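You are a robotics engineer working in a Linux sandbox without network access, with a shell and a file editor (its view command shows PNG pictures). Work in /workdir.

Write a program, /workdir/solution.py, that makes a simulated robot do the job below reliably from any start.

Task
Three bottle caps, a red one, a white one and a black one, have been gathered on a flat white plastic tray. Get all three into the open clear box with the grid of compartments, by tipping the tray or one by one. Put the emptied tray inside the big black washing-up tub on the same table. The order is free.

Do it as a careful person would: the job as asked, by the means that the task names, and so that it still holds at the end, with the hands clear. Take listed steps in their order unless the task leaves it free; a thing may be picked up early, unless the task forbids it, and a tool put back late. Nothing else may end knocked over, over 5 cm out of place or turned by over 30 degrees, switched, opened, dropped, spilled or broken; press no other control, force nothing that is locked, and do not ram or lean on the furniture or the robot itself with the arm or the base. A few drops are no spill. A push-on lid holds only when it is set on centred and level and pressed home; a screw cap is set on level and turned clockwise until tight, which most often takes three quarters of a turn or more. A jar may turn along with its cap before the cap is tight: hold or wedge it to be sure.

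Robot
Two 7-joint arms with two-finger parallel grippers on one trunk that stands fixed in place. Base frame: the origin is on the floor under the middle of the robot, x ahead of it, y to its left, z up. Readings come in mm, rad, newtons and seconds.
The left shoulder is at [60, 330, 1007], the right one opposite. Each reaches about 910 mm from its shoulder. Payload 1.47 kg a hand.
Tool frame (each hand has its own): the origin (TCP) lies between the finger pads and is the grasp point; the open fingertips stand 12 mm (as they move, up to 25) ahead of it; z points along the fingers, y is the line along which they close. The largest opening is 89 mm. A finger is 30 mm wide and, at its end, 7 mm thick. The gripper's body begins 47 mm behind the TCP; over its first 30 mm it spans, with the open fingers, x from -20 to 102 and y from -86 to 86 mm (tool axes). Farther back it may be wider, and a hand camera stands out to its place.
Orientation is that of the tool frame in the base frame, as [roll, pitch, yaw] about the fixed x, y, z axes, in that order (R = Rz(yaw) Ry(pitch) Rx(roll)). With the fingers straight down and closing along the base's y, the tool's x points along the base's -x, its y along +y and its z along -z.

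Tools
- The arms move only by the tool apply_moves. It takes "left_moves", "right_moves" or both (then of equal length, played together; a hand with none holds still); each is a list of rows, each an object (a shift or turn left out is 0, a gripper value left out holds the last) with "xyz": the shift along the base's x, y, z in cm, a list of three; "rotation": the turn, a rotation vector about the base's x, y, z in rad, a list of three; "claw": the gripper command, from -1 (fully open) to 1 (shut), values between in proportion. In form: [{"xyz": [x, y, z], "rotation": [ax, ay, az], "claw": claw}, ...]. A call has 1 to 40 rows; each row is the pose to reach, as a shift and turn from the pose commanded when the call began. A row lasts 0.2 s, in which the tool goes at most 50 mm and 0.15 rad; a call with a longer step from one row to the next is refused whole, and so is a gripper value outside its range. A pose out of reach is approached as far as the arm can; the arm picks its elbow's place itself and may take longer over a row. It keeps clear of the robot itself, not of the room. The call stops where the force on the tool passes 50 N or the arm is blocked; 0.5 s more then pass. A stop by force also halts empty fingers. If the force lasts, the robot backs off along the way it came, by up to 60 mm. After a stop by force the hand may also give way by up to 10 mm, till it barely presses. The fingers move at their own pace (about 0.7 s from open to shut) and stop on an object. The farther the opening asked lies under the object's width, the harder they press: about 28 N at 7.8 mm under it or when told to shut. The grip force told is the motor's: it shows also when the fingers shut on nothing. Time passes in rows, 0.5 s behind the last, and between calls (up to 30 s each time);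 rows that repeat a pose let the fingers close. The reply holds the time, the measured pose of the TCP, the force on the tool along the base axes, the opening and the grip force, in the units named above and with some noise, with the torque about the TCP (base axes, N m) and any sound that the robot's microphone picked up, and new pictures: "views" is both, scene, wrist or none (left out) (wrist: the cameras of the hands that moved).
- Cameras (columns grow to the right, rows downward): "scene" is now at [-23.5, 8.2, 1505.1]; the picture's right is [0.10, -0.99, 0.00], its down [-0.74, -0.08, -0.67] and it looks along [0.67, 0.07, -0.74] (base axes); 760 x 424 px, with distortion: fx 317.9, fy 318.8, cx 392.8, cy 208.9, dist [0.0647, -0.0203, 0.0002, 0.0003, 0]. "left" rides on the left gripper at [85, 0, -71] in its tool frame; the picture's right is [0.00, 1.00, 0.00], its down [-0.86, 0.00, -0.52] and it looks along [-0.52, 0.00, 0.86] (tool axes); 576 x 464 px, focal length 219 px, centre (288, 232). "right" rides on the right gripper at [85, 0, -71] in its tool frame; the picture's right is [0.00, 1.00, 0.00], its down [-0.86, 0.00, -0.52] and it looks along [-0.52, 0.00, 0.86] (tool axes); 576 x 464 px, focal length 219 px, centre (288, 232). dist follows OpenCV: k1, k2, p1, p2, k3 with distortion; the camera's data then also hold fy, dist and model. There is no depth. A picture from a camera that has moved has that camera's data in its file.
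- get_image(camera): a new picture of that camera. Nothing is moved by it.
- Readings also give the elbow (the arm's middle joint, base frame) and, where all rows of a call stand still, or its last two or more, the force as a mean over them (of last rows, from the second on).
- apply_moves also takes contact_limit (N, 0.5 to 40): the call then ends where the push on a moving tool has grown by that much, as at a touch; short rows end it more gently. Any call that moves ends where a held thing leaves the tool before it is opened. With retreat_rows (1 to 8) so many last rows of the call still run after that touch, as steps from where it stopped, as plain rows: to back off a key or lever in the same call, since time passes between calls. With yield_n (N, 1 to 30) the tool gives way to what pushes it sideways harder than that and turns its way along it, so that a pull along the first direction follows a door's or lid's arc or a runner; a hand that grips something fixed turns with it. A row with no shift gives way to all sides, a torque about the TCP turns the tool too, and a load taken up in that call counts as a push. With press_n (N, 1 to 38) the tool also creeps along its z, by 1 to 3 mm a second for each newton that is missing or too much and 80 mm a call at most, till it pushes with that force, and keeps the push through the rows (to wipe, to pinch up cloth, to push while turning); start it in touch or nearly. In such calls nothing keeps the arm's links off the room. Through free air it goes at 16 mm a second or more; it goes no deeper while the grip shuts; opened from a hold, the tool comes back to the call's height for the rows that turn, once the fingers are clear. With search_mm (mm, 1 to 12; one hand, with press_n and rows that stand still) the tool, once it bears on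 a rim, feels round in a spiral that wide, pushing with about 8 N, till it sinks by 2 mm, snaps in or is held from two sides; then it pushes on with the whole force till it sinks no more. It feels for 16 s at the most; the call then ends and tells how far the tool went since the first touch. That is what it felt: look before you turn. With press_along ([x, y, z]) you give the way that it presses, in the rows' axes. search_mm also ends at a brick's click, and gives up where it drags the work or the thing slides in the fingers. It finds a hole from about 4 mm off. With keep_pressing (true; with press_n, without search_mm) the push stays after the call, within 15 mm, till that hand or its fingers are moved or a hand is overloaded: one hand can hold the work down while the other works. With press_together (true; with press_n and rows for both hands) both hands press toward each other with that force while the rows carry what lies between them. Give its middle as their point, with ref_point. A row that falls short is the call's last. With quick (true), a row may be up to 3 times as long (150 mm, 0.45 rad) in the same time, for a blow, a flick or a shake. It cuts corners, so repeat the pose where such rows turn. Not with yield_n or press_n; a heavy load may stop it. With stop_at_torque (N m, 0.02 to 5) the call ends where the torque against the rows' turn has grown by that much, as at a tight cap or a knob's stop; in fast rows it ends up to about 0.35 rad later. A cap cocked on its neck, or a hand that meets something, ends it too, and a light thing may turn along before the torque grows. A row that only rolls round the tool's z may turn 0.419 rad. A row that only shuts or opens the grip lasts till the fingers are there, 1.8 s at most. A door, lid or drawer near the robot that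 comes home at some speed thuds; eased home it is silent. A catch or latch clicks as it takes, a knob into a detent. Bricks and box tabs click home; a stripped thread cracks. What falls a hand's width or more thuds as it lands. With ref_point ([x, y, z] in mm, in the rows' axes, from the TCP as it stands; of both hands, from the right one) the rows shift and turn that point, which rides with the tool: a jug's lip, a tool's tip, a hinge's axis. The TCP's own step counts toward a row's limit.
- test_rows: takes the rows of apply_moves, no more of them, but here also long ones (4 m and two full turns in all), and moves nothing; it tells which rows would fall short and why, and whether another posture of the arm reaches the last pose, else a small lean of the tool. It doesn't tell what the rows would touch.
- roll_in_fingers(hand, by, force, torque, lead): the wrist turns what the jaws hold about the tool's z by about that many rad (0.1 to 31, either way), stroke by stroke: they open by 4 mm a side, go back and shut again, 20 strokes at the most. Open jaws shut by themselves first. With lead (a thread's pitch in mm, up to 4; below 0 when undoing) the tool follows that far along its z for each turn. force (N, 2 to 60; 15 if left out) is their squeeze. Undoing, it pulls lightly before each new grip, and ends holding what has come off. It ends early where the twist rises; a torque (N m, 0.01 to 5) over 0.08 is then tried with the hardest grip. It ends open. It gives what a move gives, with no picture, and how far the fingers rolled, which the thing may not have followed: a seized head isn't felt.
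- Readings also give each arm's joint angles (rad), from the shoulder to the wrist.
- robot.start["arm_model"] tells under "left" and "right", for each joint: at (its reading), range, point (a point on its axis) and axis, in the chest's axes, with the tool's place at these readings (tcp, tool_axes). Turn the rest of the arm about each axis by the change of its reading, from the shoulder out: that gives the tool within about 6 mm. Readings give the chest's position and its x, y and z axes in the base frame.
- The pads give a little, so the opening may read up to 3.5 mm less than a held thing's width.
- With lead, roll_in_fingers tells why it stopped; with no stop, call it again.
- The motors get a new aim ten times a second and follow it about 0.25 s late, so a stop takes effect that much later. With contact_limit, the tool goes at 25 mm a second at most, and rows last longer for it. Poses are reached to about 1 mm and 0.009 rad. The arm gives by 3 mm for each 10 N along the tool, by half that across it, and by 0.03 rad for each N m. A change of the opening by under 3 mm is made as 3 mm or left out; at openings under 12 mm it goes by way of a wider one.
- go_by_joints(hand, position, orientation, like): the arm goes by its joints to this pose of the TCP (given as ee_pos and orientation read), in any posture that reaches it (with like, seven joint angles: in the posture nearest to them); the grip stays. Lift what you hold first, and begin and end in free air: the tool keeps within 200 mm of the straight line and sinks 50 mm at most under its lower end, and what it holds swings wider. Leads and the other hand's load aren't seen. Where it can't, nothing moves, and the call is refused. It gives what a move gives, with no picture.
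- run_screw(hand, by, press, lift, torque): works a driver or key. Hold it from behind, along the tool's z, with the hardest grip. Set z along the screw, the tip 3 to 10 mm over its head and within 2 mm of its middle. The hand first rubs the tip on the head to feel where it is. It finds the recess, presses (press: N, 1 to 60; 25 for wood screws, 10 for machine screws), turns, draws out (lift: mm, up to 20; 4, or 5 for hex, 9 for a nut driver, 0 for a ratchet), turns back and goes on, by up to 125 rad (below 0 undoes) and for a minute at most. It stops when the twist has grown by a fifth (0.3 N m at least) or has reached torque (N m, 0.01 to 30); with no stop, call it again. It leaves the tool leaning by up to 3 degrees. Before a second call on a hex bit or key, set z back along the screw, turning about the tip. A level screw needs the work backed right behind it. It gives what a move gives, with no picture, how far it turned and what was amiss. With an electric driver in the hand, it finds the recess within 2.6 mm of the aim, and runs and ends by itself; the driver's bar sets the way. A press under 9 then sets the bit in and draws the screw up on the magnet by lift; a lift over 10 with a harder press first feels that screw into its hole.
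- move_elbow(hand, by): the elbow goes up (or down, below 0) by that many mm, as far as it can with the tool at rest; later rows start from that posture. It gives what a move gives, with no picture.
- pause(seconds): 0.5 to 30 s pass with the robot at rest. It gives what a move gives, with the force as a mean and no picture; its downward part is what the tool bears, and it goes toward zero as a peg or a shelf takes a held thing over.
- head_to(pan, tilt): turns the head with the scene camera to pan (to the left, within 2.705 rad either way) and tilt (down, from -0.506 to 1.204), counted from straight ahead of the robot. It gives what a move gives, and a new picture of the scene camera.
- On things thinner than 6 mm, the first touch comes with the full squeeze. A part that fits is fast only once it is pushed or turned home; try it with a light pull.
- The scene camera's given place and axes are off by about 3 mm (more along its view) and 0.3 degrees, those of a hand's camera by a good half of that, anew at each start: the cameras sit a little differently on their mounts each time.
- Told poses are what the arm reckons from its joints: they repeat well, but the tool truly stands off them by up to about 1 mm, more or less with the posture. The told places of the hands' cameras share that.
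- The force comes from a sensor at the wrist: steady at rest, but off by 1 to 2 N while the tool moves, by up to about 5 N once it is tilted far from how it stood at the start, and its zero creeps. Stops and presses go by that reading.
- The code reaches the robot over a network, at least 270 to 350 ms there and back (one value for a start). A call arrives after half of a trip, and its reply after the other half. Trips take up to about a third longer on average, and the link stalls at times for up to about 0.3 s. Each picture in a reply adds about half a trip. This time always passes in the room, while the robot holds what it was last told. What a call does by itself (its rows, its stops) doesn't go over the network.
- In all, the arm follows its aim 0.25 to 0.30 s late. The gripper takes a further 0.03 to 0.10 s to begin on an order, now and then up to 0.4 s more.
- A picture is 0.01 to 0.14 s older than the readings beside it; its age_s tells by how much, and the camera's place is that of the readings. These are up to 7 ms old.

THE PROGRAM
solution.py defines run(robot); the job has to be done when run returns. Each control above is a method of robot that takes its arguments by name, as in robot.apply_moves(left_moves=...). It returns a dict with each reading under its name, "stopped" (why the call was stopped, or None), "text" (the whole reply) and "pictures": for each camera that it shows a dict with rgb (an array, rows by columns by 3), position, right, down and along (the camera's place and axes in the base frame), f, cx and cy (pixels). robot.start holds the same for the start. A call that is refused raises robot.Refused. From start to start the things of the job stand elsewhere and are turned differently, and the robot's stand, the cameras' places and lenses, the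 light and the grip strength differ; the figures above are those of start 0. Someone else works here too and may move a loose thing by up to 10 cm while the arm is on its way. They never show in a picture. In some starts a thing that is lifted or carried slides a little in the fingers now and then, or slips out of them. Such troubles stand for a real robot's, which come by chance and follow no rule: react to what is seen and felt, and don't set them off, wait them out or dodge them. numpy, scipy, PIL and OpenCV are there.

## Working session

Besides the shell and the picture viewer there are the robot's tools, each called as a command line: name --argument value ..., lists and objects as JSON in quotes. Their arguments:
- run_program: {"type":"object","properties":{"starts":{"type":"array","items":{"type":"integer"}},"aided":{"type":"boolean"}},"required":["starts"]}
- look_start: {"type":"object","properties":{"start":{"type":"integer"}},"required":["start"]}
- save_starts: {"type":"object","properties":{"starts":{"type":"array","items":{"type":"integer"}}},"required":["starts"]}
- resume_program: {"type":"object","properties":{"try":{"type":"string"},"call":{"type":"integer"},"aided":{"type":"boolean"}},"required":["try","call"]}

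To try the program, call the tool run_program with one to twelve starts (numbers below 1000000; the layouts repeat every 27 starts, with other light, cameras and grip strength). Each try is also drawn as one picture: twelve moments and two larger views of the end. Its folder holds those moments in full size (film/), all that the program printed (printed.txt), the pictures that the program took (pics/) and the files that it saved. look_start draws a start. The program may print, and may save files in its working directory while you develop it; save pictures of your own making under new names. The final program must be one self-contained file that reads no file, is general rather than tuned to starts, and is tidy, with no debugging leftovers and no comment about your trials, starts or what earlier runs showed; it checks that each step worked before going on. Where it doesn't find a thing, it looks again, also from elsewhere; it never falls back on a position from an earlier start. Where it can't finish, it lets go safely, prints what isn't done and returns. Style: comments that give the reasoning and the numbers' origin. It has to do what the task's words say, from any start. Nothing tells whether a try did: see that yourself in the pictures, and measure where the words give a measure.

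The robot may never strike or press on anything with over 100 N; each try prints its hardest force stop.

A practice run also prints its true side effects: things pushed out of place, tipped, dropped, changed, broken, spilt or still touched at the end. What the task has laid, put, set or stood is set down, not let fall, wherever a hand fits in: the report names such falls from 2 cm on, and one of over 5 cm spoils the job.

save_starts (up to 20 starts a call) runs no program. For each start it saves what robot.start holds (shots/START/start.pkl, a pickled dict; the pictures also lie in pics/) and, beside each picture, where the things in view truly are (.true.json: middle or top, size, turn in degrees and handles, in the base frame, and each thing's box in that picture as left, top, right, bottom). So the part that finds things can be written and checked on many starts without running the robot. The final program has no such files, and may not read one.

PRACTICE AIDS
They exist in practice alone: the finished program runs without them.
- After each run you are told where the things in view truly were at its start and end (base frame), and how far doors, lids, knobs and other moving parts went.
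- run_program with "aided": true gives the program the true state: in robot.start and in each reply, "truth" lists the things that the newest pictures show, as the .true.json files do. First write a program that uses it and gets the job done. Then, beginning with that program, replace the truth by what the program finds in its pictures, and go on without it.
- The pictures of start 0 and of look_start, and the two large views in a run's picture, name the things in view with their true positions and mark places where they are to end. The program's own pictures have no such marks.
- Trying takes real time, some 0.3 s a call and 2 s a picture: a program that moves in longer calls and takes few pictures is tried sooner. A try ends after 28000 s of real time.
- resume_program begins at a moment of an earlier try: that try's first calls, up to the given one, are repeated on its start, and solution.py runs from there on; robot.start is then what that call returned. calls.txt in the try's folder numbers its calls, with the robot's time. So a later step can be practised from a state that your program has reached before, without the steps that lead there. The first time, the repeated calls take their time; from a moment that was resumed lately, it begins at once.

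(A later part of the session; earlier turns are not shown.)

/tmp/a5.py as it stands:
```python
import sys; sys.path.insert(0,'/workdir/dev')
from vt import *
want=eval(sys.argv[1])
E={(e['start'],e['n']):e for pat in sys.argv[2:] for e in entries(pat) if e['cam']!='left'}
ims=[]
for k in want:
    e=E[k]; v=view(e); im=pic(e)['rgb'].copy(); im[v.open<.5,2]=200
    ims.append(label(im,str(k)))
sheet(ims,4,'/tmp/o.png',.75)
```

run_program --starts '[200,204,208,209,210,211,212,213]' --aided true

```text
start 200: the program ran to its end; ended at 290 s after 138 calls; force stops 0; side effects: none; picture: runs/021_start200/film.png
truly, at the start (base frame, mm): bottle lid middle [508.0, -363.0, 902.0], turned 55.0 degrees; screw box middle [674.0, -194.0, 899.0], turned 98.0 degrees; small lid middle [569.0, -481.0, 900.0], turned 22.0 degrees; bottle cap middle [600.0, -420.0, 902.0], turned -90.0 degrees; box lid middle [560.0, -420.0, 886.0], turned -90.0 degrees; wash tub top [608.0, 187.0, 884.0], turned -91.0 degrees; screw box latch middle [583.0, -206.0, 1085.0], turned to 62.0 degrees (shut 0.0, open 100.0); screw box lid middle [585.0, -206.0, 991.0], turned to 96.0 degrees (shut 0.0, open 100.0); washing-up tub middle [608.0, 187.0, 947.0], turned -91.0 degrees
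truly, at the end (base frame, mm): bottle lid middle [707.0, -178.0, 898.0], turned 65.0 degrees; screw box middle [674.0, -193.0, 899.0], turned 98.0 degrees; small lid middle [718.0, -260.0, 892.0], turned 19.0 degrees; bottle cap middle [690.0, -120.0, 897.0], turned -60.0 degrees; box lid middle [611.0, 233.0, 890.0], turned -10.0 degrees; wash tub top [620.0, 202.0, 884.0], turned -92.0 degrees; jar lid middle [505.0, 606.0, 928.0], turned -90.0 degrees; glass jar middle [555.0, 534.0, 928.0], turned -77.0 degrees; short jar middle [539.0, 606.0, 927.0], turned -90.0 degrees; drinking glass middle [534.0, 668.0, 938.0], turned -95.0 degrees; small jar middle [599.0, 463.0, 936.0], turned -80.0 degrees; jar spatula middle [573.0, 438.0, 898.0], turned -66.0 degrees; screw box latch middle [583.0, -206.0, 1085.0], turned to 62.0 degrees (shut 0.0, open 100.0)
truly, parts that move: screw box latch turns from 0 (shut) to 100 (open) degrees: 62 at the start, 62 to 62 on the way, 62 at the end; screw box lid turns from 0 (shut) to 100 (open) degrees: 96 at the start, 96 to 96 on the way, 96 at the end; left stove knob turns from 0 (shut) to 160 (open) degrees: 0 at the start, 0 to 0 on the way, 0 at the end; igniter button slides from 0 (shut) to 5 (open) mm: -0 at the start, -0 to -0 on the way, -0 at the end; right stove knob turns from 0 (shut) to 160 (open) degrees: 0 at the start, 0 to 0 on the way, 0 at the end; left wind shield turns from 0 (shut) to 100 (open) degrees: 92 at the start, 92 to 92 on the way, 92 at the end
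FAULT tray [ -4. -62.   0.]
check 61.6 [0.96 1.  ]
the tray is not where it was
check 1.4 [0.95 0.96]
check 1.4 [0.98 0.92]
check 2.1 [0.97 0.85]
FAULT tub [-31. -27.   0.]
Done: the caps are in the box, the tray is in the tub.
cpu 43

start 204: the program ran to its end; ended at 257 s after 125 calls; force stops 0; side effects: none; picture: runs/021_start204/film.png
truly, at the start (base frame, mm): bottle lid middle [718.0, -391.0, 902.0], turned -139.0 degrees; screw box middle [763.0, -90.0, 899.0], turned 34.0 degrees; small lid middle [611.0, -380.0, 900.0], turned -88.0 degrees; bottle cap middle [700.0, -320.0, 902.0], turned -90.0 degrees; box lid middle [660.0, -320.0, 886.0], turned -90.0 degrees; screw box latch middle [712.0, -14.0, 1085.0], turned to 62.0 degrees (shut 0.0, open 100.0)
truly, at the end (base frame, mm): bottle lid middle [785.0, -120.0, 895.0], turned -127.0 degrees; screw box middle [763.0, -90.0, 899.0], turned 34.0 degrees; small lid middle [723.0, -157.0, 892.0], turned -45.0 degrees; bottle cap middle [831.0, -87.0, 900.0], turned -84.0 degrees; box lid middle [709.0, 322.0, 890.0], turned 2.0 degrees; wash tub top [709.0, 289.0, 884.0], turned -91.0 degrees
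truly, parts that move: screw box latch turns from 0 (shut) to 100 (open) degrees: 62 at the start, 62 to 62 on the way, 62 at the end; screw box lid turns from 0 (shut) to 100 (open) degrees: 96 at the start, 96 to 96 on the way, 96 at the end; left stove knob turns from 0 (shut) to 160 (open) degrees: 0 at the start, 0 to 0 on the way, 0 at the end; igniter button slides from 0 (shut) to 5 (open) mm: -0 at the start, -0 to -0 on the way, -0 at the end; right stove knob turns from 0 (shut) to 160 (open) degrees: 0 at the start, 0 to 0 on the way, 0 at the end; left wind shield turns from 0 (shut) to 100 (open) degrees: 92 at the start, 92 to 92 on the way, 92 at the end
FAULT box [-26. -68.   0.]
FAULT tray [-35. -38.   0.]
something is under the fingers
check 0.7 [0.98 0.96]
check 0.7 [0.98 0.94]
check 0.5 [0.98 0.87]
FAULT tub [ 6. 40.  0.]
Done: the caps are in the box, the tray is in the tub.
cpu 36

start 208: the program ran to its end; ended at 517 s after 248 calls; force stops 0; side effects: screw box was pushed out of place; screw box latch was changed; picture: runs/021_start208/film.png
truly, at the start (base frame, mm): bottle lid middle [676.0, -365.0, 902.0], turned -101.0 degrees; screw box middle [719.0, -180.0, 899.0], turned -166.0 degrees; small lid middle [614.0, -432.0, 900.0], turned -22.0 degrees; bottle cap middle [700.0, -420.0, 902.0], turned -90.0 degrees; box lid middle [660.0, -420.0, 886.0], turned -90.0 degrees; screw box latch middle [741.0, -269.0, 1085.0], turned to 62.0 degrees (shut 0.0, open 100.0); screw box lid middle [741.0, -267.0, 991.0], turned to 96.0 degrees (shut 0.0, open 100.0)
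truly, at the end (base frame, mm): bottle lid middle [597.0, -259.0, 896.0], turned -43.0 degrees; screw box middle [680.0, -246.0, 899.0], turned -153.0 degrees; small lid middle [594.0, -404.0, 915.0], turned -102.0 degrees; bottle cap middle [672.0, -218.0, 899.0], turned -58.0 degrees; box lid middle [665.0, -449.0, 886.0], turned -85.0 degrees; jar lid middle [605.0, 606.0, 928.0], turned -90.0 degrees
truly, parts that move: screw box latch turns from 0 (shut) to 100 (open) degrees: 62 at the start, 19.7 to 62 on the way, 19.7 at the end; screw box lid turns from 0 (shut) to 100 (open) degrees: 96 at the start, 93.3 to 99.1 on the way, 99.1 at the end; left stove knob turns from 0 (shut) to 160 (open) degrees: 0 at the start, 0 to 0 on the way, 0 at the end; igniter button slides from 0 (shut) to 5 (open) mm: -0 at the start, -0 to -0 on the way, -0 at the end; right stove knob turns from 0 (shut) to 160 (open) degrees: 0 at the start, 0 to 0 on the way, 0 at the end
FAULT box [-14.  24.   0.]
the right hand did not get there (stopped in row 7 (right hand): the held thing left the tool; the commanded pose is now the measured one)
the white cap is not where it was
no way to bring the white cap into the box
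no way to bring the white cap into the box
FAULT tray [ 58. -52.   0.]
check 79.7 [0.82 1.  ]
the tray is not where it was
no way to slide the tray to the table's edge
no way to slide the tray to the table's edge
no way to slide the tray to the table's edge
no way to slide the tray to the table's edge
NOT DONE: the tray was not seen lying in the tub
cpu 159

start 209: the program ran to its end; ended at 318 s after 160 calls; force stops 0; side effects: none; picture: runs/021_start209/film.png
truly, at the start (base frame, mm): bottle lid middle [599.0, -340.0, 902.0], turned 41.0 degrees; screw box middle [623.0, -37.0, 899.0], turned 75.0 degrees; small lid middle [732.0, -251.0, 900.0], turned -154.0 degrees; bottle cap middle [700.0, -320.0, 902.0], turned -90.0 degrees; box lid middle [660.0, -320.0, 886.0], turned -90.0 degrees; wash tub top [708.0, 287.0, 884.0], turned -91.0 degrees; screw box latch middle [534.0, -13.0, 1085.0], turned to 62.0 degrees (shut 0.0, open 100.0); screw box lid middle [536.0, -14.0, 991.0], turned to 96.0 degrees (shut 0.0, open 100.0)
truly, at the end (base frame, mm): bottle lid middle [659.0, -41.0, 895.0], turned 33.0 degrees; screw box middle [623.0, -36.0, 899.0], turned 76.0 degrees; small lid middle [639.0, -115.0, 892.0], turned -65.0 degrees; bottle cap middle [676.0, 8.0, 896.0], turned 103.0 degrees; box lid middle [703.0, 324.0, 890.0], turned -8.0 degrees; wash tub top [713.0, 294.0, 884.0], turned -91.0 degrees
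truly, parts that move: screw box latch turns from 0 (shut) to 100 (open) degrees: 62 at the start, 62 to 62 on the way, 62 at the end; screw box lid turns from 0 (shut) to 100 (open) degrees: 96 at the start, 96 to 96.1 on the way, 96.1 at the end; left stove knob turns from 0 (shut) to 160 (open) degrees: 0 at the start, 0 to 0 on the way, 0 at the end; igniter button slides from 0 (shut) to 5 (open) mm: -0 at the start, -0 to -0 on the way, -0 at the end; right stove knob turns from 0 (shut) to 160 (open) degrees: 0 at the start, 0 to 0 on the way, 0 at the end
FAULT box [ 37. -32.   0.]
the black cap is not seen in its compartment
FAULT tray [-24. -42.   0.]
something is under the fingers
check 2.1 [0.99 0.97]
check 2.2 [0.99 0.94]
check 1.8 [0.99 0.88]
FAULT tray let slip
Done: the caps are in the box, the tray is in the tub.
cpu 58

start 210: the program ran to its end; ended at 309 s after 140 calls; force stops 0; side effects: none; picture: runs/021_start210/film.png
truly, at the start (base frame, mm): bottle lid middle [657.0, -234.0, 902.0], turned -169.0 degrees; screw box middle [772.0, 31.0, 899.0], turned -165.0 degrees; small lid middle [662.0, -325.0, 900.0], turned -14.0 degrees; bottle cap middle [750.0, -270.0, 902.0], turned -90.0 degrees; box lid middle [710.0, -270.0, 886.0], turned -90.0 degrees
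truly, at the end (base frame, mm): bottle lid middle [759.0, 65.0, 896.0], turned -180.0 degrees; screw box middle [772.0, 31.0, 899.0], turned -165.0 degrees; small lid middle [690.0, 35.0, 895.0], turned -10.0 degrees; bottle cap middle [712.0, -24.0, 898.0], turned -165.0 degrees; box lid middle [763.0, 373.0, 890.0], turned -8.0 degrees; wash tub top [771.0, 344.0, 884.0], turned -92.0 degrees
truly, parts that move: screw box latch turns from 0 (shut) to 100 (open) degrees: 62 at the start, 62 to 62 on the way, 62 at the end; screw box lid turns from 0 (shut) to 100 (open) degrees: 96 at the start, 96 to 96 on the way, 96 at the end; left stove knob turns from 0 (shut) to 160 (open) degrees: 0 at the start, 0 to 0 on the way, 0 at the end; right stove knob turns from 0 (shut) to 160 (open) degrees: 0 at the start, 0 to 0 on the way, 0 at the end; igniter button slides from 0 (shut) to 5 (open) mm: -0 at the start, -0 to -0 on the way, -0 at the end
check 3.4 [0.98 0.95]
FAULT tray at edge [  0. -36.   0.]
check 37.6 [0.99 0.92]
the tray is not where it was
check 0.5 [0.99 0.92]
check 4.1 [0.99 0.88]
FAULT tray let slip
Done: the caps are in the box, the tray is in the tub.
cpu 53

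start 211: the program ran to its end; ended at 352 s after 146 calls; force stops 0; side effects: none; picture: runs/021_start211/film.png
truly, at the start (base frame, mm): bottle lid middle [720.0, -475.0, 902.0], turned 84.0 degrees; screw box middle [784.0, -144.0, 899.0], turned 155.0 degrees; small lid middle [631.0, -445.0, 900.0], turned 121.0 degrees; bottle cap middle [700.0, -420.0, 902.0], turned -90.0 degrees; box lid middle [660.0, -420.0, 886.0], turned -90.0 degrees; screw box latch middle [745.0, -227.0, 1085.0], turned to 62.0 degrees (shut 0.0, open 100.0); screw box lid middle [746.0, -226.0, 991.0], turned to 96.0 degrees (shut 0.0, open 100.0); washing-up tub middle [708.0, 187.0, 947.0], turned -91.0 degrees
truly, at the end (base frame, mm): bottle lid middle [792.0, -106.0, 895.0], turned 97.0 degrees; screw box middle [783.0, -143.0, 899.0], turned 155.0 degrees; small lid middle [741.0, -80.0, 895.0], turned 160.0 degrees; bottle cap middle [685.0, -156.0, 900.0], turned -83.0 degrees; box lid middle [707.0, 221.0, 890.0], turned 0.0 degrees; wash tub top [711.0, 191.0, 884.0], turned -91.0 degrees; jar lid middle [605.0, 606.0, 928.0], turned -90.0 degrees
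truly, parts that move: screw box latch turns from 0 (shut) to 100 (open) degrees: 62 at the start, 62 to 62 on the way, 62 at the end; screw box lid turns from 0 (shut) to 100 (open) degrees: 96 at the start, 96 to 96 on the way, 96 at the end; left stove knob turns from 0 (shut) to 160 (open) degrees: 0 at the start, 0 to 0 on the way, 0 at the end; igniter button slides from 0 (shut) to 5 (open) mm: -0 at the start, -0 to -0 on the way, -0 at the end; right stove knob turns from 0 (shut) to 160 (open) degrees: 0 at the start, 0 to 0 on the way, 0 at the end; left wind shield turns from 0 (shut) to 100 (open) degrees: 92 at the start, 92 to 92 on the way, 92 at the end
check 2.2 [0.93 0.97]
check 2.7 [0.79 0.95]
FAULT tray at edge [-0. 38.  0.]
check 36.1 [0.99 0.93]
the tray is not where it was
check 0.5 [0.99 0.92]
check 1.1 [0.98 0.89]
FAULT tub [ 2. -7.  0.]
Done: the caps are in the box, the tray is in the tub.
cpu 72

start 212: the program ran to its end; ended at 352 s after 161 calls; force stops 0; side effects: none; picture: runs/021_start212/film.png
truly, at the start (base frame, mm): bottle lid middle [594.0, -233.0, 902.0], turned 159.0 degrees; screw box middle [678.0, -33.0, 899.0], turned -164.0 degrees; small lid middle [619.0, -318.0, 900.0], turned 112.0 degrees; bottle cap middle [700.0, -270.0, 902.0], turned -90.0 degrees; box lid middle [660.0, -270.0, 886.0], turned -90.0 degrees; screw box latch middle [703.0, -121.0, 1085.0], turned to 62.0 degrees (shut 0.0, open 100.0); screw box lid middle [703.0, -120.0, 991.0], turned to 96.0 degrees (shut 0.0, open 100.0)
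truly, at the end (base frame, mm): bottle lid middle [665.0, 1.0, 896.0], turned 163.0 degrees; screw box middle [678.0, -31.0, 899.0], turned -164.0 degrees; small lid middle [591.0, -18.0, 895.0], turned 121.0 degrees; bottle cap middle [735.0, 16.0, 896.0], turned -85.0 degrees; box lid middle [710.0, 373.0, 890.0], turned -1.0 degrees; wash tub top [714.0, 344.0, 884.0], turned -91.0 degrees
truly, parts that move: screw box latch turns from 0 (shut) to 100 (open) degrees: 62 at the start, 62 to 62 on the way, 62 at the end; screw box lid turns from 0 (shut) to 100 (open) degrees: 96 at the start, 96 to 96.1 on the way, 96.1 at the end; left stove knob turns from 0 (shut) to 160 (open) degrees: 0 at the start, 0 to 0 on the way, 0 at the end; igniter button slides from 0 (shut) to 5 (open) mm: -0 at the start, -0 to -0 on the way, -0 at the end; right stove knob turns from 0 (shut) to 160 (open) degrees: 0 at the start, 0 to 0 on the way, 0 at the end
FAULT box [15. 41.  0.]
FAULT tray [34. -9.  0.]
check 36.1 [0.9 1. ]
the tray is not where it was
check 1.1 [0.89 0.96]
FAULT tray at edge [ -0. -42.   0.]
check 42.8 [0.99 0.94]
the tray is not where it was
check 0.0 [0.99 0.94]
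check 0.5 [0.99 0.87]
FAULT tub [-28.  24.   0.]
Done: the caps are in the box, the tray is in the tub.
cpu 68

start 213: the program ran to its end; ended at 350 s after 165 calls; force stops 0; side effects: none; picture: runs/021_start213/film.png
truly, at the start (base frame, mm): bottle lid middle [508.0, -202.0, 902.0], turned 54.0 degrees; screw box middle [675.0, -53.0, 899.0], turned 177.0 degrees; small lid middle [500.0, -343.0, 900.0], turned 76.0 degrees; bottle cap middle [600.0, -270.0, 902.0], turned -90.0 degrees; box lid middle [560.0, -270.0, 886.0], turned -90.0 degrees; wash tub top [608.0, 337.0, 884.0], turned -91.0 degrees; screw box latch middle [670.0, -145.0, 1085.0], turned to 62.0 degrees (shut 0.0, open 100.0); screw box lid middle [670.0, -143.0, 991.0], turned to 96.0 degrees (shut 0.0, open 100.0); washing-up tub middle [608.0, 337.0, 947.0], turned -91.0 degrees
truly, at the end (base frame, mm): bottle lid middle [677.0, -18.0, 896.0], turned 50.0 degrees; screw box middle [675.0, -53.0, 899.0], turned 177.0 degrees; small lid middle [601.0, -15.0, 896.0], turned 72.0 degrees; bottle cap middle [597.0, -84.0, 896.0], turned -14.0 degrees; box lid middle [605.0, 369.0, 890.0], turned 2.0 degrees; wash tub top [607.0, 338.0, 884.0], turned -91.0 degrees; small jar middle [599.0, 613.0, 936.0], turned -80.0 degrees; jar spatula middle [573.0, 587.0, 898.0], turned -66.0 degrees
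truly, parts that move: screw box latch turns from 0 (shut) to 100 (open) degrees: 62 at the start, 62 to 62 on the way, 62 at the end; screw box lid turns from 0 (shut) to 100 (open) degrees: 96 at the start, 96 to 96 on the way, 96 at the end; left stove knob turns from 0 (shut) to 160 (open) degrees: 0 at the start, 0 to 0 on the way, 0 at the end; igniter button slides from 0 (shut) to 5 (open) mm: -0 at the start, -0 to -0 on the way, -0 at the end; right stove knob turns from 0 (shut) to 160 (open) degrees: 0 at the start, 0 to 0 on the way, 0 at the end; left wind shield turns from 0 (shut) to 100 (open) degrees: 92 at the start, 92 to 92 on the way, 92 at the end
FAULT box [25. 37.  0.]
no compartment is in reach
check 2.2 [0.99 0.96]
FAULT tray at edge [ 0. 34.  0.]
check 33.4 [0.98 0.94]
the tray is not where it was
check 0.5 [0.97 0.94]
check 1.5 [0.94 0.91]
FAULT tub [-45.   5.   0.]
Done: the caps are in the box, the tray is in the tub.
cpu 57
```

```bash
cd /workdir && sed -n 16,120p runs/021_start208/log.txt | cut -c1-175 | sed 's/\[[-0-9., ]*\] \([0-9.]* [0-9.]* \[\)/\1/' | grep -v "fingers<travel"
```

```text
17 fingers<take_cap<move_cap 47.2 r [613.1, -430.2, 921.3] 43.9 15.9 [0.4, 0.7, -0.1]  
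18 move<take_cap<move_cap 49.2 r [613.2, -430.2, 979.4] 43.9 16.0 [0.2, 0.1, -0.5]  
20 move<travel<carry 57.1 r [602.8, -371.3, 1095.4] 39.6 0.1 [0.4, 0.7, -0.3] stopped in row 7 (right hand): the held thing left the too
21 back_off<move_cap<move_caps 58.8 r [602.6, -371.1, 1124.9] 39.6 0.2 [0.0, 0.8, -0.5]  
23 move<travel<look_down_at 61.1 r [542.6, -366.3, 1028.8] 39.6 0.0 [0.1, 0.5, 0.1]  
25 picture right look_down_at<search_cap<move_cap
27 move<travel<look_down_at 68.8 r [576.7, -221.4, 1049.0] 88.8 0.0 [0.1, 0.4, 0.0]  
28 move<travel<look_down_at 70.1 r [586.4, -197.3, 1049.4] 88.8 0.1 [0.4, 1.0, -0.1]  
29 move<travel<look_down_at 71.8 r [646.7, -141.0, 1027.8] 88.8 0.1 [0.6, 1.2, 0.0]  
30 picture right look_down_at<search_cap<move_cap
32 move<travel<look_down_at 76.6 r [591.8, -236.6, 1036.5] 88.8 0.1 [0.2, 0.6, 0.1]  
33 move<travel<look_down_at 78.5 r [579.9, -346.7, 1051.8] 88.8 0.0 [0.4, 0.7, -0.1]  
34 move<travel<look_down_at 80.3 r [598.2, -411.4, 1027.4] 88.8 0.1 [0.2, 0.7, -0.1]  
35 picture right look_down_at<search_cap<move_cap
37 move<travel<look_down_at 85.1 r [566.6, -409.6, 1027.9] 88.8 0.0 [0.4, 0.9, -0.6]  
38 picture right look_down_at<search_cap<move_cap
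40 move<travel<look_down_at 90.5 r [567.6, -212.7, 1028.8] 88.8 0.0 [0.5, 0.8, -0.3]  
41 picture right look_down_at<search_cap<move_cap
43 move<travel<look_down_at 95.9 r [524.7, -250.6, 1090.8] 88.8 0.0 [0.5, 0.6, -0.2]  
44 move<travel<look_down_at 97.8 r [570.4, -368.6, 1107.0] 88.8 0.0 [0.2, 0.8, 0.4]  
45 move<travel<look_down_at 99.4 r [612.8, -411.7, 1105.6] 88.8 0.1 [0.5, 0.8, -0.2]  
46 move<travel<look_down_at 101.4 r [746.1, -412.2, 1028.1] 88.8 0.1 [0.3, 0.5, 0.4]  
47 picture right look_down_at<search_cap<move_cap
50 move<travel<take_cap 112.6 r [788.5, -315.9, 1127.2] 68.1 0.0 [0.6, 0.8, -0.2]  
51 move<travel<take_cap 114.1 r [773.8, -258.5, 1119.3] 68.1 0.1 [0.3, 0.7, 0.0]  
52 move<travel<take_cap 115.9 r [781.8, -175.4, 1096.5] 68.1 0.1 [0.6, 1.1, -0.1]  
52 MOVED screw box latch [-4. 17. -6.]
53 move<travel<take_cap 118.1 r [840.0, -156.9, 967.0] 68.1 0.1 [0.6, 0.8, 0.3]  
53 MOVED screw box latch [ 2. -8. -2.]
54 picture right take_cap<move_cap<move_caps
55 back_off<move_cap<move_caps 120.4 r [839.8, -156.4, 997.5] 68.1 0.1 [0.4, 0.5, -0.1]  
57 move<travel<look_down_at 122.7 r [758.9, -153.6, 1018.4] 68.1 0.0 [0.7, 0.5, -0.2]  
59 picture right look_down_at<search_cap<move_cap
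61 move<travel<look_down_at 129.1 r [723.7, -153.3, 1035.3] 88.8 0.2 [0.4, 0.3, -0.3]  
62 move<travel<look_down_at 131.2 r [589.1, -213.8, 1027.2] 88.8 0.0 [0.5, 0.6, -0.2]  
63 picture right look_down_at<search_cap<move_cap
65 move<travel<look_down_at 135.9 r [579.9, -259.9, 1043.1] 88.8 0.2 [0.5, 0.7, -0.5]  
66 move<travel<look_down_at 138.0 r [600.6, -410.5, 1028.1] 88.8 0.1 [0.5, 0.5, -0.2]  
67 picture right look_down_at<search_cap<move_cap
69 move<travel<look_down_at 143.7 r [574.3, -333.9, 1079.3] 88.8 0.0 [0.5, 0.4, 0.1]  
70 move<travel<look_down_at 146.4 r [621.0, -209.6, 1052.7] 88.8 0.0 [0.7, 0.6, -0.2]  
71 move<travel<look_down_at 148.3 r [730.6, -171.8, 1017.9] 88.8 0.0 [0.6, 0.6, 0.2]  
72 picture right look_down_at<search_cap<move_cap
74 move<travel<look_down_at 155.7 r [757.1, -81.9, 1018.5] 88.8 0.1 [0.2, 0.7, -0.5]  
75 picture right look_down_at<search_cap<move_cap
77 move<travel<look_down_at 160.9 r [568.2, -213.9, 1027.4] 88.8 0.0 [1.0, 0.5, 0.0]  
78 picture right look_down_at<search_cap<move_cap
80 move<travel<look_down_at 166.0 r [582.5, -59.9, 1028.0] 88.8 0.1 [1.0, 0.3, 0.1]  
81 picture right look_down_at<search_cap<move_cap
83 move<travel<look_down_at 172.1 r [555.3, -264.6, 1080.9] 88.8 0.1 [0.5, 0.4, -0.2]  
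84 move<travel<look_down_at 174.5 r [645.8, -420.6, 1099.6] 88.8 0.1 [0.2, 0.7, -0.1]  
85 move<travel<look_down_at 176.4 r [747.2, -411.5, 1028.4] 88.8 0.0 [0.6, 0.4, 0.0]  
86 picture right look_down_at<search_cap<move_cap
87 back_off<move_cap<move_caps 182.4 r [747.2, -411.6, 1057.9] 88.8 0.0 [0.4, 0.3, 0.0]  
89 move<travel<look_down_at 184.6 r [687.1, -420.2, 1028.4] 88.8 0.0 [0.8, 0.0, -0.4]  
90 picture right look_down_at<search_cap<move_cap
92 move<travel<look_down_at 191.1 r [602.8, -391.8, 1095.0] 88.8 0.1 [0.0, 0.2, -0.5]  
93 move<travel<look_down_at 193.0 r [578.5, -258.1, 1068.6] 88.8 0.1 [0.7, 0.0, -0.3]  
94 move<travel<look_down_at 194.5 r [606.7, -206.5, 1044.6] 88.8 0.0 [0.8, 0.1, -0.2]  
95 move<travel<look_down_at 196.0 r [656.4, -180.7, 1027.5] 88.8 0.1 [0.2, 0.3, 0.0]  
96 picture right look_down_at<search_cap<move_cap
98 move<travel<look_down_at 201.1 r [571.8, -226.9, 1062.5] 88.8 0.0 [0.4, 0.6, -0.2]  
99 move<travel<look_down_at 202.7 r [564.4, -279.2, 1054.4] 88.8 0.0 [0.6, 0.6, -0.2]  
100 move<travel<look_down_at 204.6 r [600.8, -410.4, 1028.1] 88.8 0.0 [0.1, 0.8, -0.2]  
101 picture right look_down_at<search_cap<move_cap
103 move<travel<look_down_at 209.8 r [622.8, -402.8, 1039.7] 88.8 0.1 [0.7, 0.4, -0.1]  
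104 move<travel<look_down_at 211.7 r [746.7, -412.8, 1027.6] 88.8 0.1 [0.9, 0.3, -0.4]  
105 picture right look_down_at<search_cap<move_cap
106 back_off<move_cap<move_caps 217.8 r [746.3, -412.3, 1057.6] 88.8 0.1 [0.6, 0.4, 0.1]  
109 move<travel<take_cap 225.2 r [675.9, -364.5, 979.7] 54.1 0.1 [0.8, 0.4, -0.2]  
110 picture right take_cap<move_cap<move_caps
111 move<take_cap<move_cap 227.3 r [675.5, -365.2, 951.1] 54.1 0.1 [0.6, 0.7, -0.1]  
112 move<take_cap<move_cap 229.6 r [675.7, -365.1, 922.1] 54.1 0.1 [0.9, 0.6, 0.1]  
113 picture right take_cap<move_cap<move_caps
114 fingers<take_cap<move_cap 232.3 r [675.7, -365.1, 922.2] 41.6 15.6 [0.9, 0.6, 0.3]  
115 move<take_cap<move_cap 234.2 r [675.4, -364.3, 979.3] 41.6 16.4 [0.4, 0.6, -0.1]  
117 move<travel<carry 239.4 r [612.0, -409.1, 1011.5] 41.6 15.4 [0.6, 0.7, -0.3]  
118 move<travel<carry 241.7 r [604.9, -349.7, 1125.1] 41.6 15.4 [0.6, 0.6, -0.3]  
119 move<travel<carry 243.8 r [600.3, -243.4, 1121.1] 41.6 15.3 [0.8, 0.3, -0.4]  
120 move<travel<carry 246.2 r [640.4, -164.2, 974.8] 41.6 16.2 [0.7, 0.4, 0.0]  
121 picture right box_has_stayed<put_cap<new
122 move<put_cap<new 248.7 r [641.4, -165.0, 974.9] 41.6 15.9 [0.5, 0.5, 0.2]  
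123 feel<put_cap<new 252.9 r [641.0, -164.4, 934.1] 41.6 15.6 [0.8, 0.1, 0.4] stopped in row 16 (right hand): the force on the tool chang
124 move<put_cap<new 254.3 r [640.9, -164.3, 936.4] 41.6 15.8 [0.4, 0.2, -0.3]  
125 fingers<put_cap<new 255.8 r [640.9, -164.3, 936.3] 45.5 0.0 [0.9, 0.1, -0.2]  
126 move<put_cap<new 257.8 r [640.5, -163.8, 974.7] 45.5 0.0 [0.9, 0.7, -0.2]  
127 picture right put_cap<new<move_cap
129 move<travel<take_cap 265.0 r [567.3, -215.5, 1038.8] 45.5 0.1 [0.3, -0.3, 0.1]  
130 move<travel<take_cap 267.1 r [585.8, -346.1, 1055.5] 45.5 0.0 [0.4, 0.3, 0.4]  
131 move<travel<take_cap 268.8 r [634.7, -400.2, 1044.5] 45.5 0.2 [0.5, 0.0, -0.3]  
132 move<travel<take_cap 270.5 r [697.3, -418.4, 980.7] 45.5 0.1 [0.9, -0.1, -0.3]  
134 picture right take_cap<move_cap<move_caps
135 move<take_cap<move_cap 274.2 r [698.0, -419.6, 952.8] 53.6 0.1 [0.4, 0.1, 0.4]  
136 move<take_cap<move_cap 276.6 r [696.7, -418.9, 923.1] 53.6 0.1 [0.4, 0.1, 0.2]  
137 picture right take_cap<move_cap<move_caps
138 fingers<take_cap<move_cap 279.6 r [696.7, -418.9, 923.2] 31.3 15.7 [0.3, 0.2, 0.3]  
139 move<take_cap<move_cap 281.5 r [698.2, -419.3, 980.3] 31.3 16.0 [0.4, 0.3, 0.1]  
141 move<travel<carry 288.1 r [639.9, -381.3, 1110.7] 31.3 15.7 [0.7, -0.2, -0.3]  
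142 move<travel<carry 290.0 r [647.6, -294.6, 1125.7] 31.3 16.2 [0.2, 0.3, 0.0]  
143 move<travel<carry 291.8 r [655.2, -234.8, 1114.5] 31.3 16.2 [0.2, 0.3, 0.5]  
```

View /workdir/runs/021_start208/film.png

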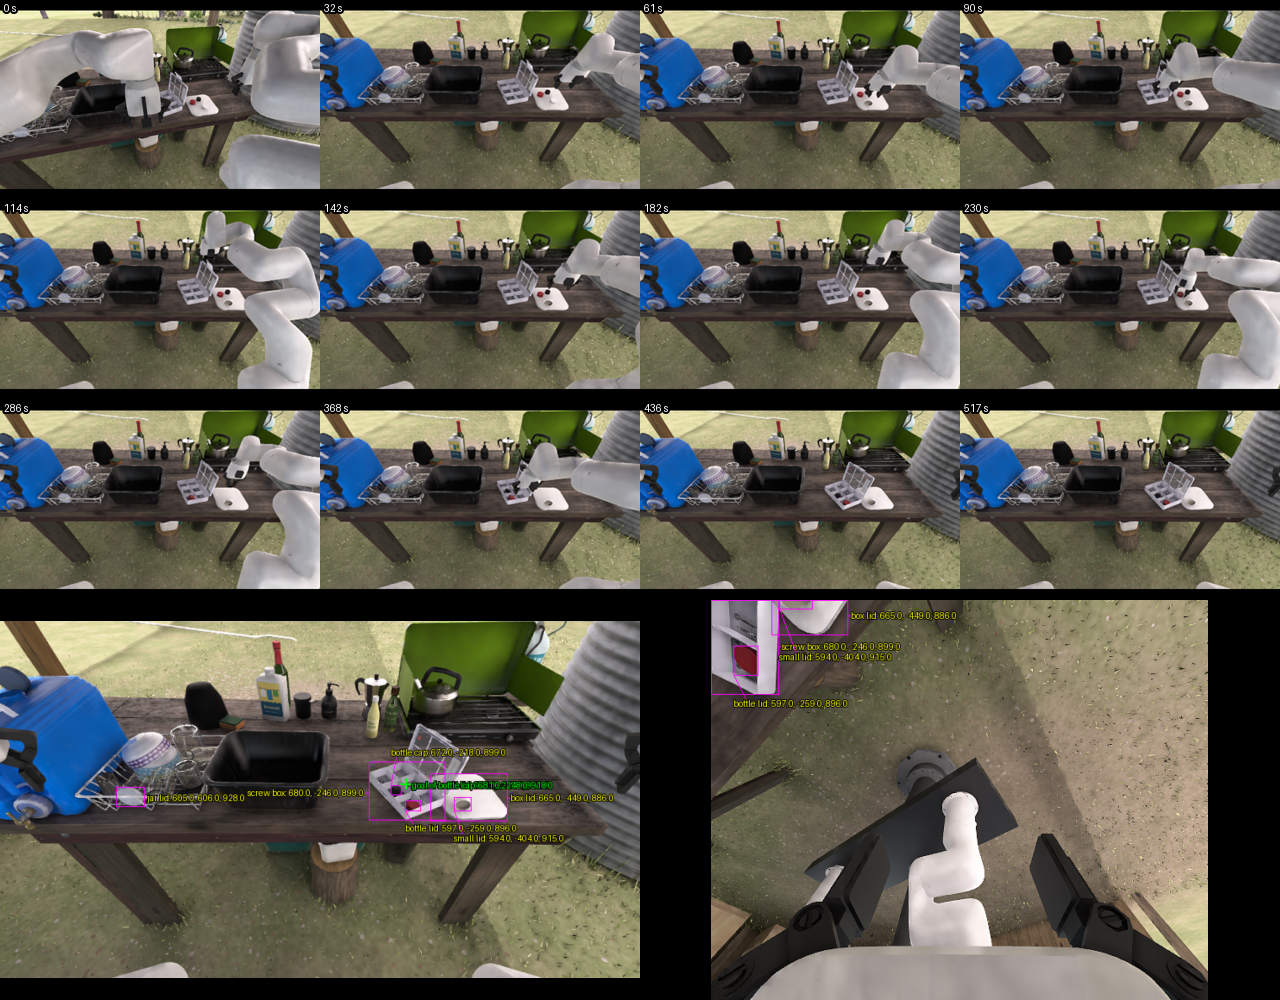

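```bash
cd /workdir && sed -n 121,205p runs/021_start208/log.txt | cut -c1-175 | sed 's/\[[-0-9., ]*\] \([0-9.]* [0-9.]* \[\)/\1/' | grep -v "fingers<travel" | head -60; python3 /tmp/a5.py "[(208,n) for n in (25,30,35,38,41,47,54,59,63,67,72,86)]" '021_start208'
```

```text
144 move<travel<carry 293.7 r [656.7, -161.7, 1050.2] 31.3 16.4 [0.3, 0.3, 0.4]  
145 move<travel<carry 295.6 r [707.6, -147.8, 975.2] 31.3 15.9 [0.5, 0.3, 0.5]  
146 picture right box_has_stayed<put_cap<new
147 move<put_cap<new 298.1 r [707.6, -147.9, 974.7] 31.3 15.8 [0.4, 0.4, 0.4]  
148 feel<put_cap<new 302.0 r [707.1, -148.1, 932.7] 31.3 15.3 [0.4, 0.1, 0.4]  
149 fingers<put_cap<new 303.5 r [707.2, -148.0, 933.1] 35.6 0.1 [0.5, 0.4, 0.4]  
150 move<put_cap<new 305.6 r [707.2, -147.5, 974.6] 35.6 0.1 [0.0, 0.2, 0.1]  
151 picture right put_cap<new<move_cap
153 move<travel<withdraw 308.2 r [684.9, -142.1, 991.4] 35.6 0.1 [0.6, 0.3, -0.3]  
154 move<travel<withdraw 312.7 r [289.8, -490.3, 1230.9] 35.6 0.0 [0.3, 0.7, 0.4]  
155 survey<move_caps 314.1 r [290.1, -489.8, 1231.0] 35.6 0.1 [0.5, 0.6, 0.6]  
155 picture scene survey<move_caps
157 move<travel<look_down_at 326.4 r [572.0, -419.4, 1057.6] 35.6 0.0 [0.1, 0.3, 0.4]  
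159 picture right look_down_at<look_at_tray<survey
161 move<travel<look_down_at 331.9 r [598.2, -410.5, 1028.5] 88.8 0.0 [0.5, 0.7, 0.8]  
162 picture right look_down_at<search_cap<move_cap
164 move<travel<look_down_at 336.9 r [584.5, -338.5, 1038.4] 88.8 0.1 [0.6, 0.0, 0.1]  
165 move<travel<look_down_at 338.7 r [601.0, -221.1, 1031.9] 88.8 0.0 [0.2, 0.4, 0.6]  
166 move<travel<look_down_at 340.5 r [658.7, -180.2, 1028.0] 88.8 0.1 [0.0, -0.1, 0.6]  
167 picture right look_down_at<search_cap<move_cap
169 move<travel<look_down_at 344.9 r [574.6, -226.7, 1062.4] 88.8 0.2 [0.4, 0.1, 0.3]  
170 move<travel<look_down_at 347.3 r [597.2, -410.9, 1028.0] 88.8 0.0 [0.7, 0.5, 0.6]  
171 picture right look_down_at<search_cap<move_cap
173 move<travel<look_down_at 351.0 r [566.9, -410.4, 1027.9] 88.8 0.0 [0.2, 0.4, 0.5]  
174 picture right look_down_at<search_cap<move_cap
176 move<travel<look_down_at 356.2 r [747.1, -412.1, 1028.1] 88.8 0.0 [0.4, 0.1, 0.6]  
177 picture right look_down_at<search_cap<move_cap
179 move<travel<look_down_at 361.8 r [571.9, -611.4, 1028.4] 88.8 0.1 [-0.4, 0.2, 0.6]  
180 picture right look_down_at<search_cap<move_cap
182 move<travel<look_down_at 367.7 r [568.6, -212.7, 1027.6] 88.8 0.1 [0.4, 0.1, 0.5]  
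183 picture right look_down_at<search_cap<move_cap
185 move<travel<look_down_at 372.2 r [538.9, -228.1, 1061.3] 88.8 0.0 [0.5, 0.5, 0.6]  
186 move<travel<look_down_at 373.5 r [525.6, -242.2, 1038.9] 88.8 0.1 [0.4, 0.7, 0.8]  
187 move<travel<look_down_at 375.4 r [529.1, -346.2, 1096.2] 88.8 0.1 [0.1, 0.8, 0.5]  
188 move<travel<look_down_at 377.1 r [541.2, -434.8, 1076.2] 88.8 0.1 [0.4, 0.2, 0.4]  
189 move<travel<look_down_at 379.8 r [732.4, -609.1, 1017.9] 88.8 0.1 [0.2, 0.4, 0.3]  
190 picture right look_down_at<search_cap<move_cap
192 move<travel<look_down_at 387.2 r [730.7, -296.8, 1137.6] 88.8 0.0 [0.6, 0.3, 0.8]  
193 move<travel<look_down_at 389.0 r [675.1, -254.5, 1168.5] 88.8 0.0 [0.2, 0.2, 0.6]  
194 move<travel<look_down_at 390.5 r [684.5, -196.3, 1136.2] 88.8 0.0 [0.3, 0.3, 0.7]  
195 move<travel<look_down_at 392.5 r [741.3, -153.5, 1017.7] 88.8 0.0 [0.4, 0.5, 0.9]  
196 picture right look_down_at<search_cap<move_cap
198 move<travel<look_down_at 398.8 r [582.6, -62.2, 1028.8] 88.8 0.0 [0.0, 0.3, 0.9]  
199 picture right look_down_at<search_cap<move_cap
201 move<travel<look_down_at 403.5 r [757.4, -83.2, 1017.6] 88.8 0.0 [0.0, 0.8, 0.7]  
202 picture right look_down_at<search_cap<move_cap
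204 move<travel<look_down_at 408.4 r [647.9, -205.3, 1043.1] 88.8 0.1 [0.7, 0.3, 0.9]  
204 MOVED screw box latch [ 1. -3. -1.]
205 move<travel<look_down_at 410.9 r [572.8, -416.6, 1058.9] 88.8 0.1 [0.6, 0.5, 0.5]  
205 MOVED screw box [-39. -66.   0.]
205 MOVED screw box latch [-20. -63.   0.]
206 picture right look_down_at<look_at_tray<move_tray
208 move<travel<look_down_at 413.6 r [576.2, -448.3, 1057.3] 88.8 0.0 [0.3, 0.5, 0.7]  
209 picture right look_down_at<look_at_tray<move_tray
212 move<travel<slide_tray 420.5 r [729.5, -612.8, 942.0] 63.9 0.2 [-0.2, 0.4, 0.8]  
213 move<slide_tray<bring_tray_to_edge 422.0 r [728.7, -614.5, 926.2] 63.9 0.1 [0.3, 0.4, 1.4]  
214 feel<feel_table<slide_tray 425.9 r [730.0, -613.6, 904.6] 63.9 0.1 [-0.3, 0.9, 1.8] stopped in row 15 (right hand): the force on the
215 move<slide_tray<bring_tray_to_edge 427.2 r [728.8, -613.6, 907.0] 63.9 0.1 [0.2, 0.4, 0.8]  
216 picture scene head_view<check_tray<slide_tray
217 back_off<move_tray 430.0 r [728.5, -613.4, 937.3] 63.9 0.1 [0.4, 0.3, 0.5]  
```

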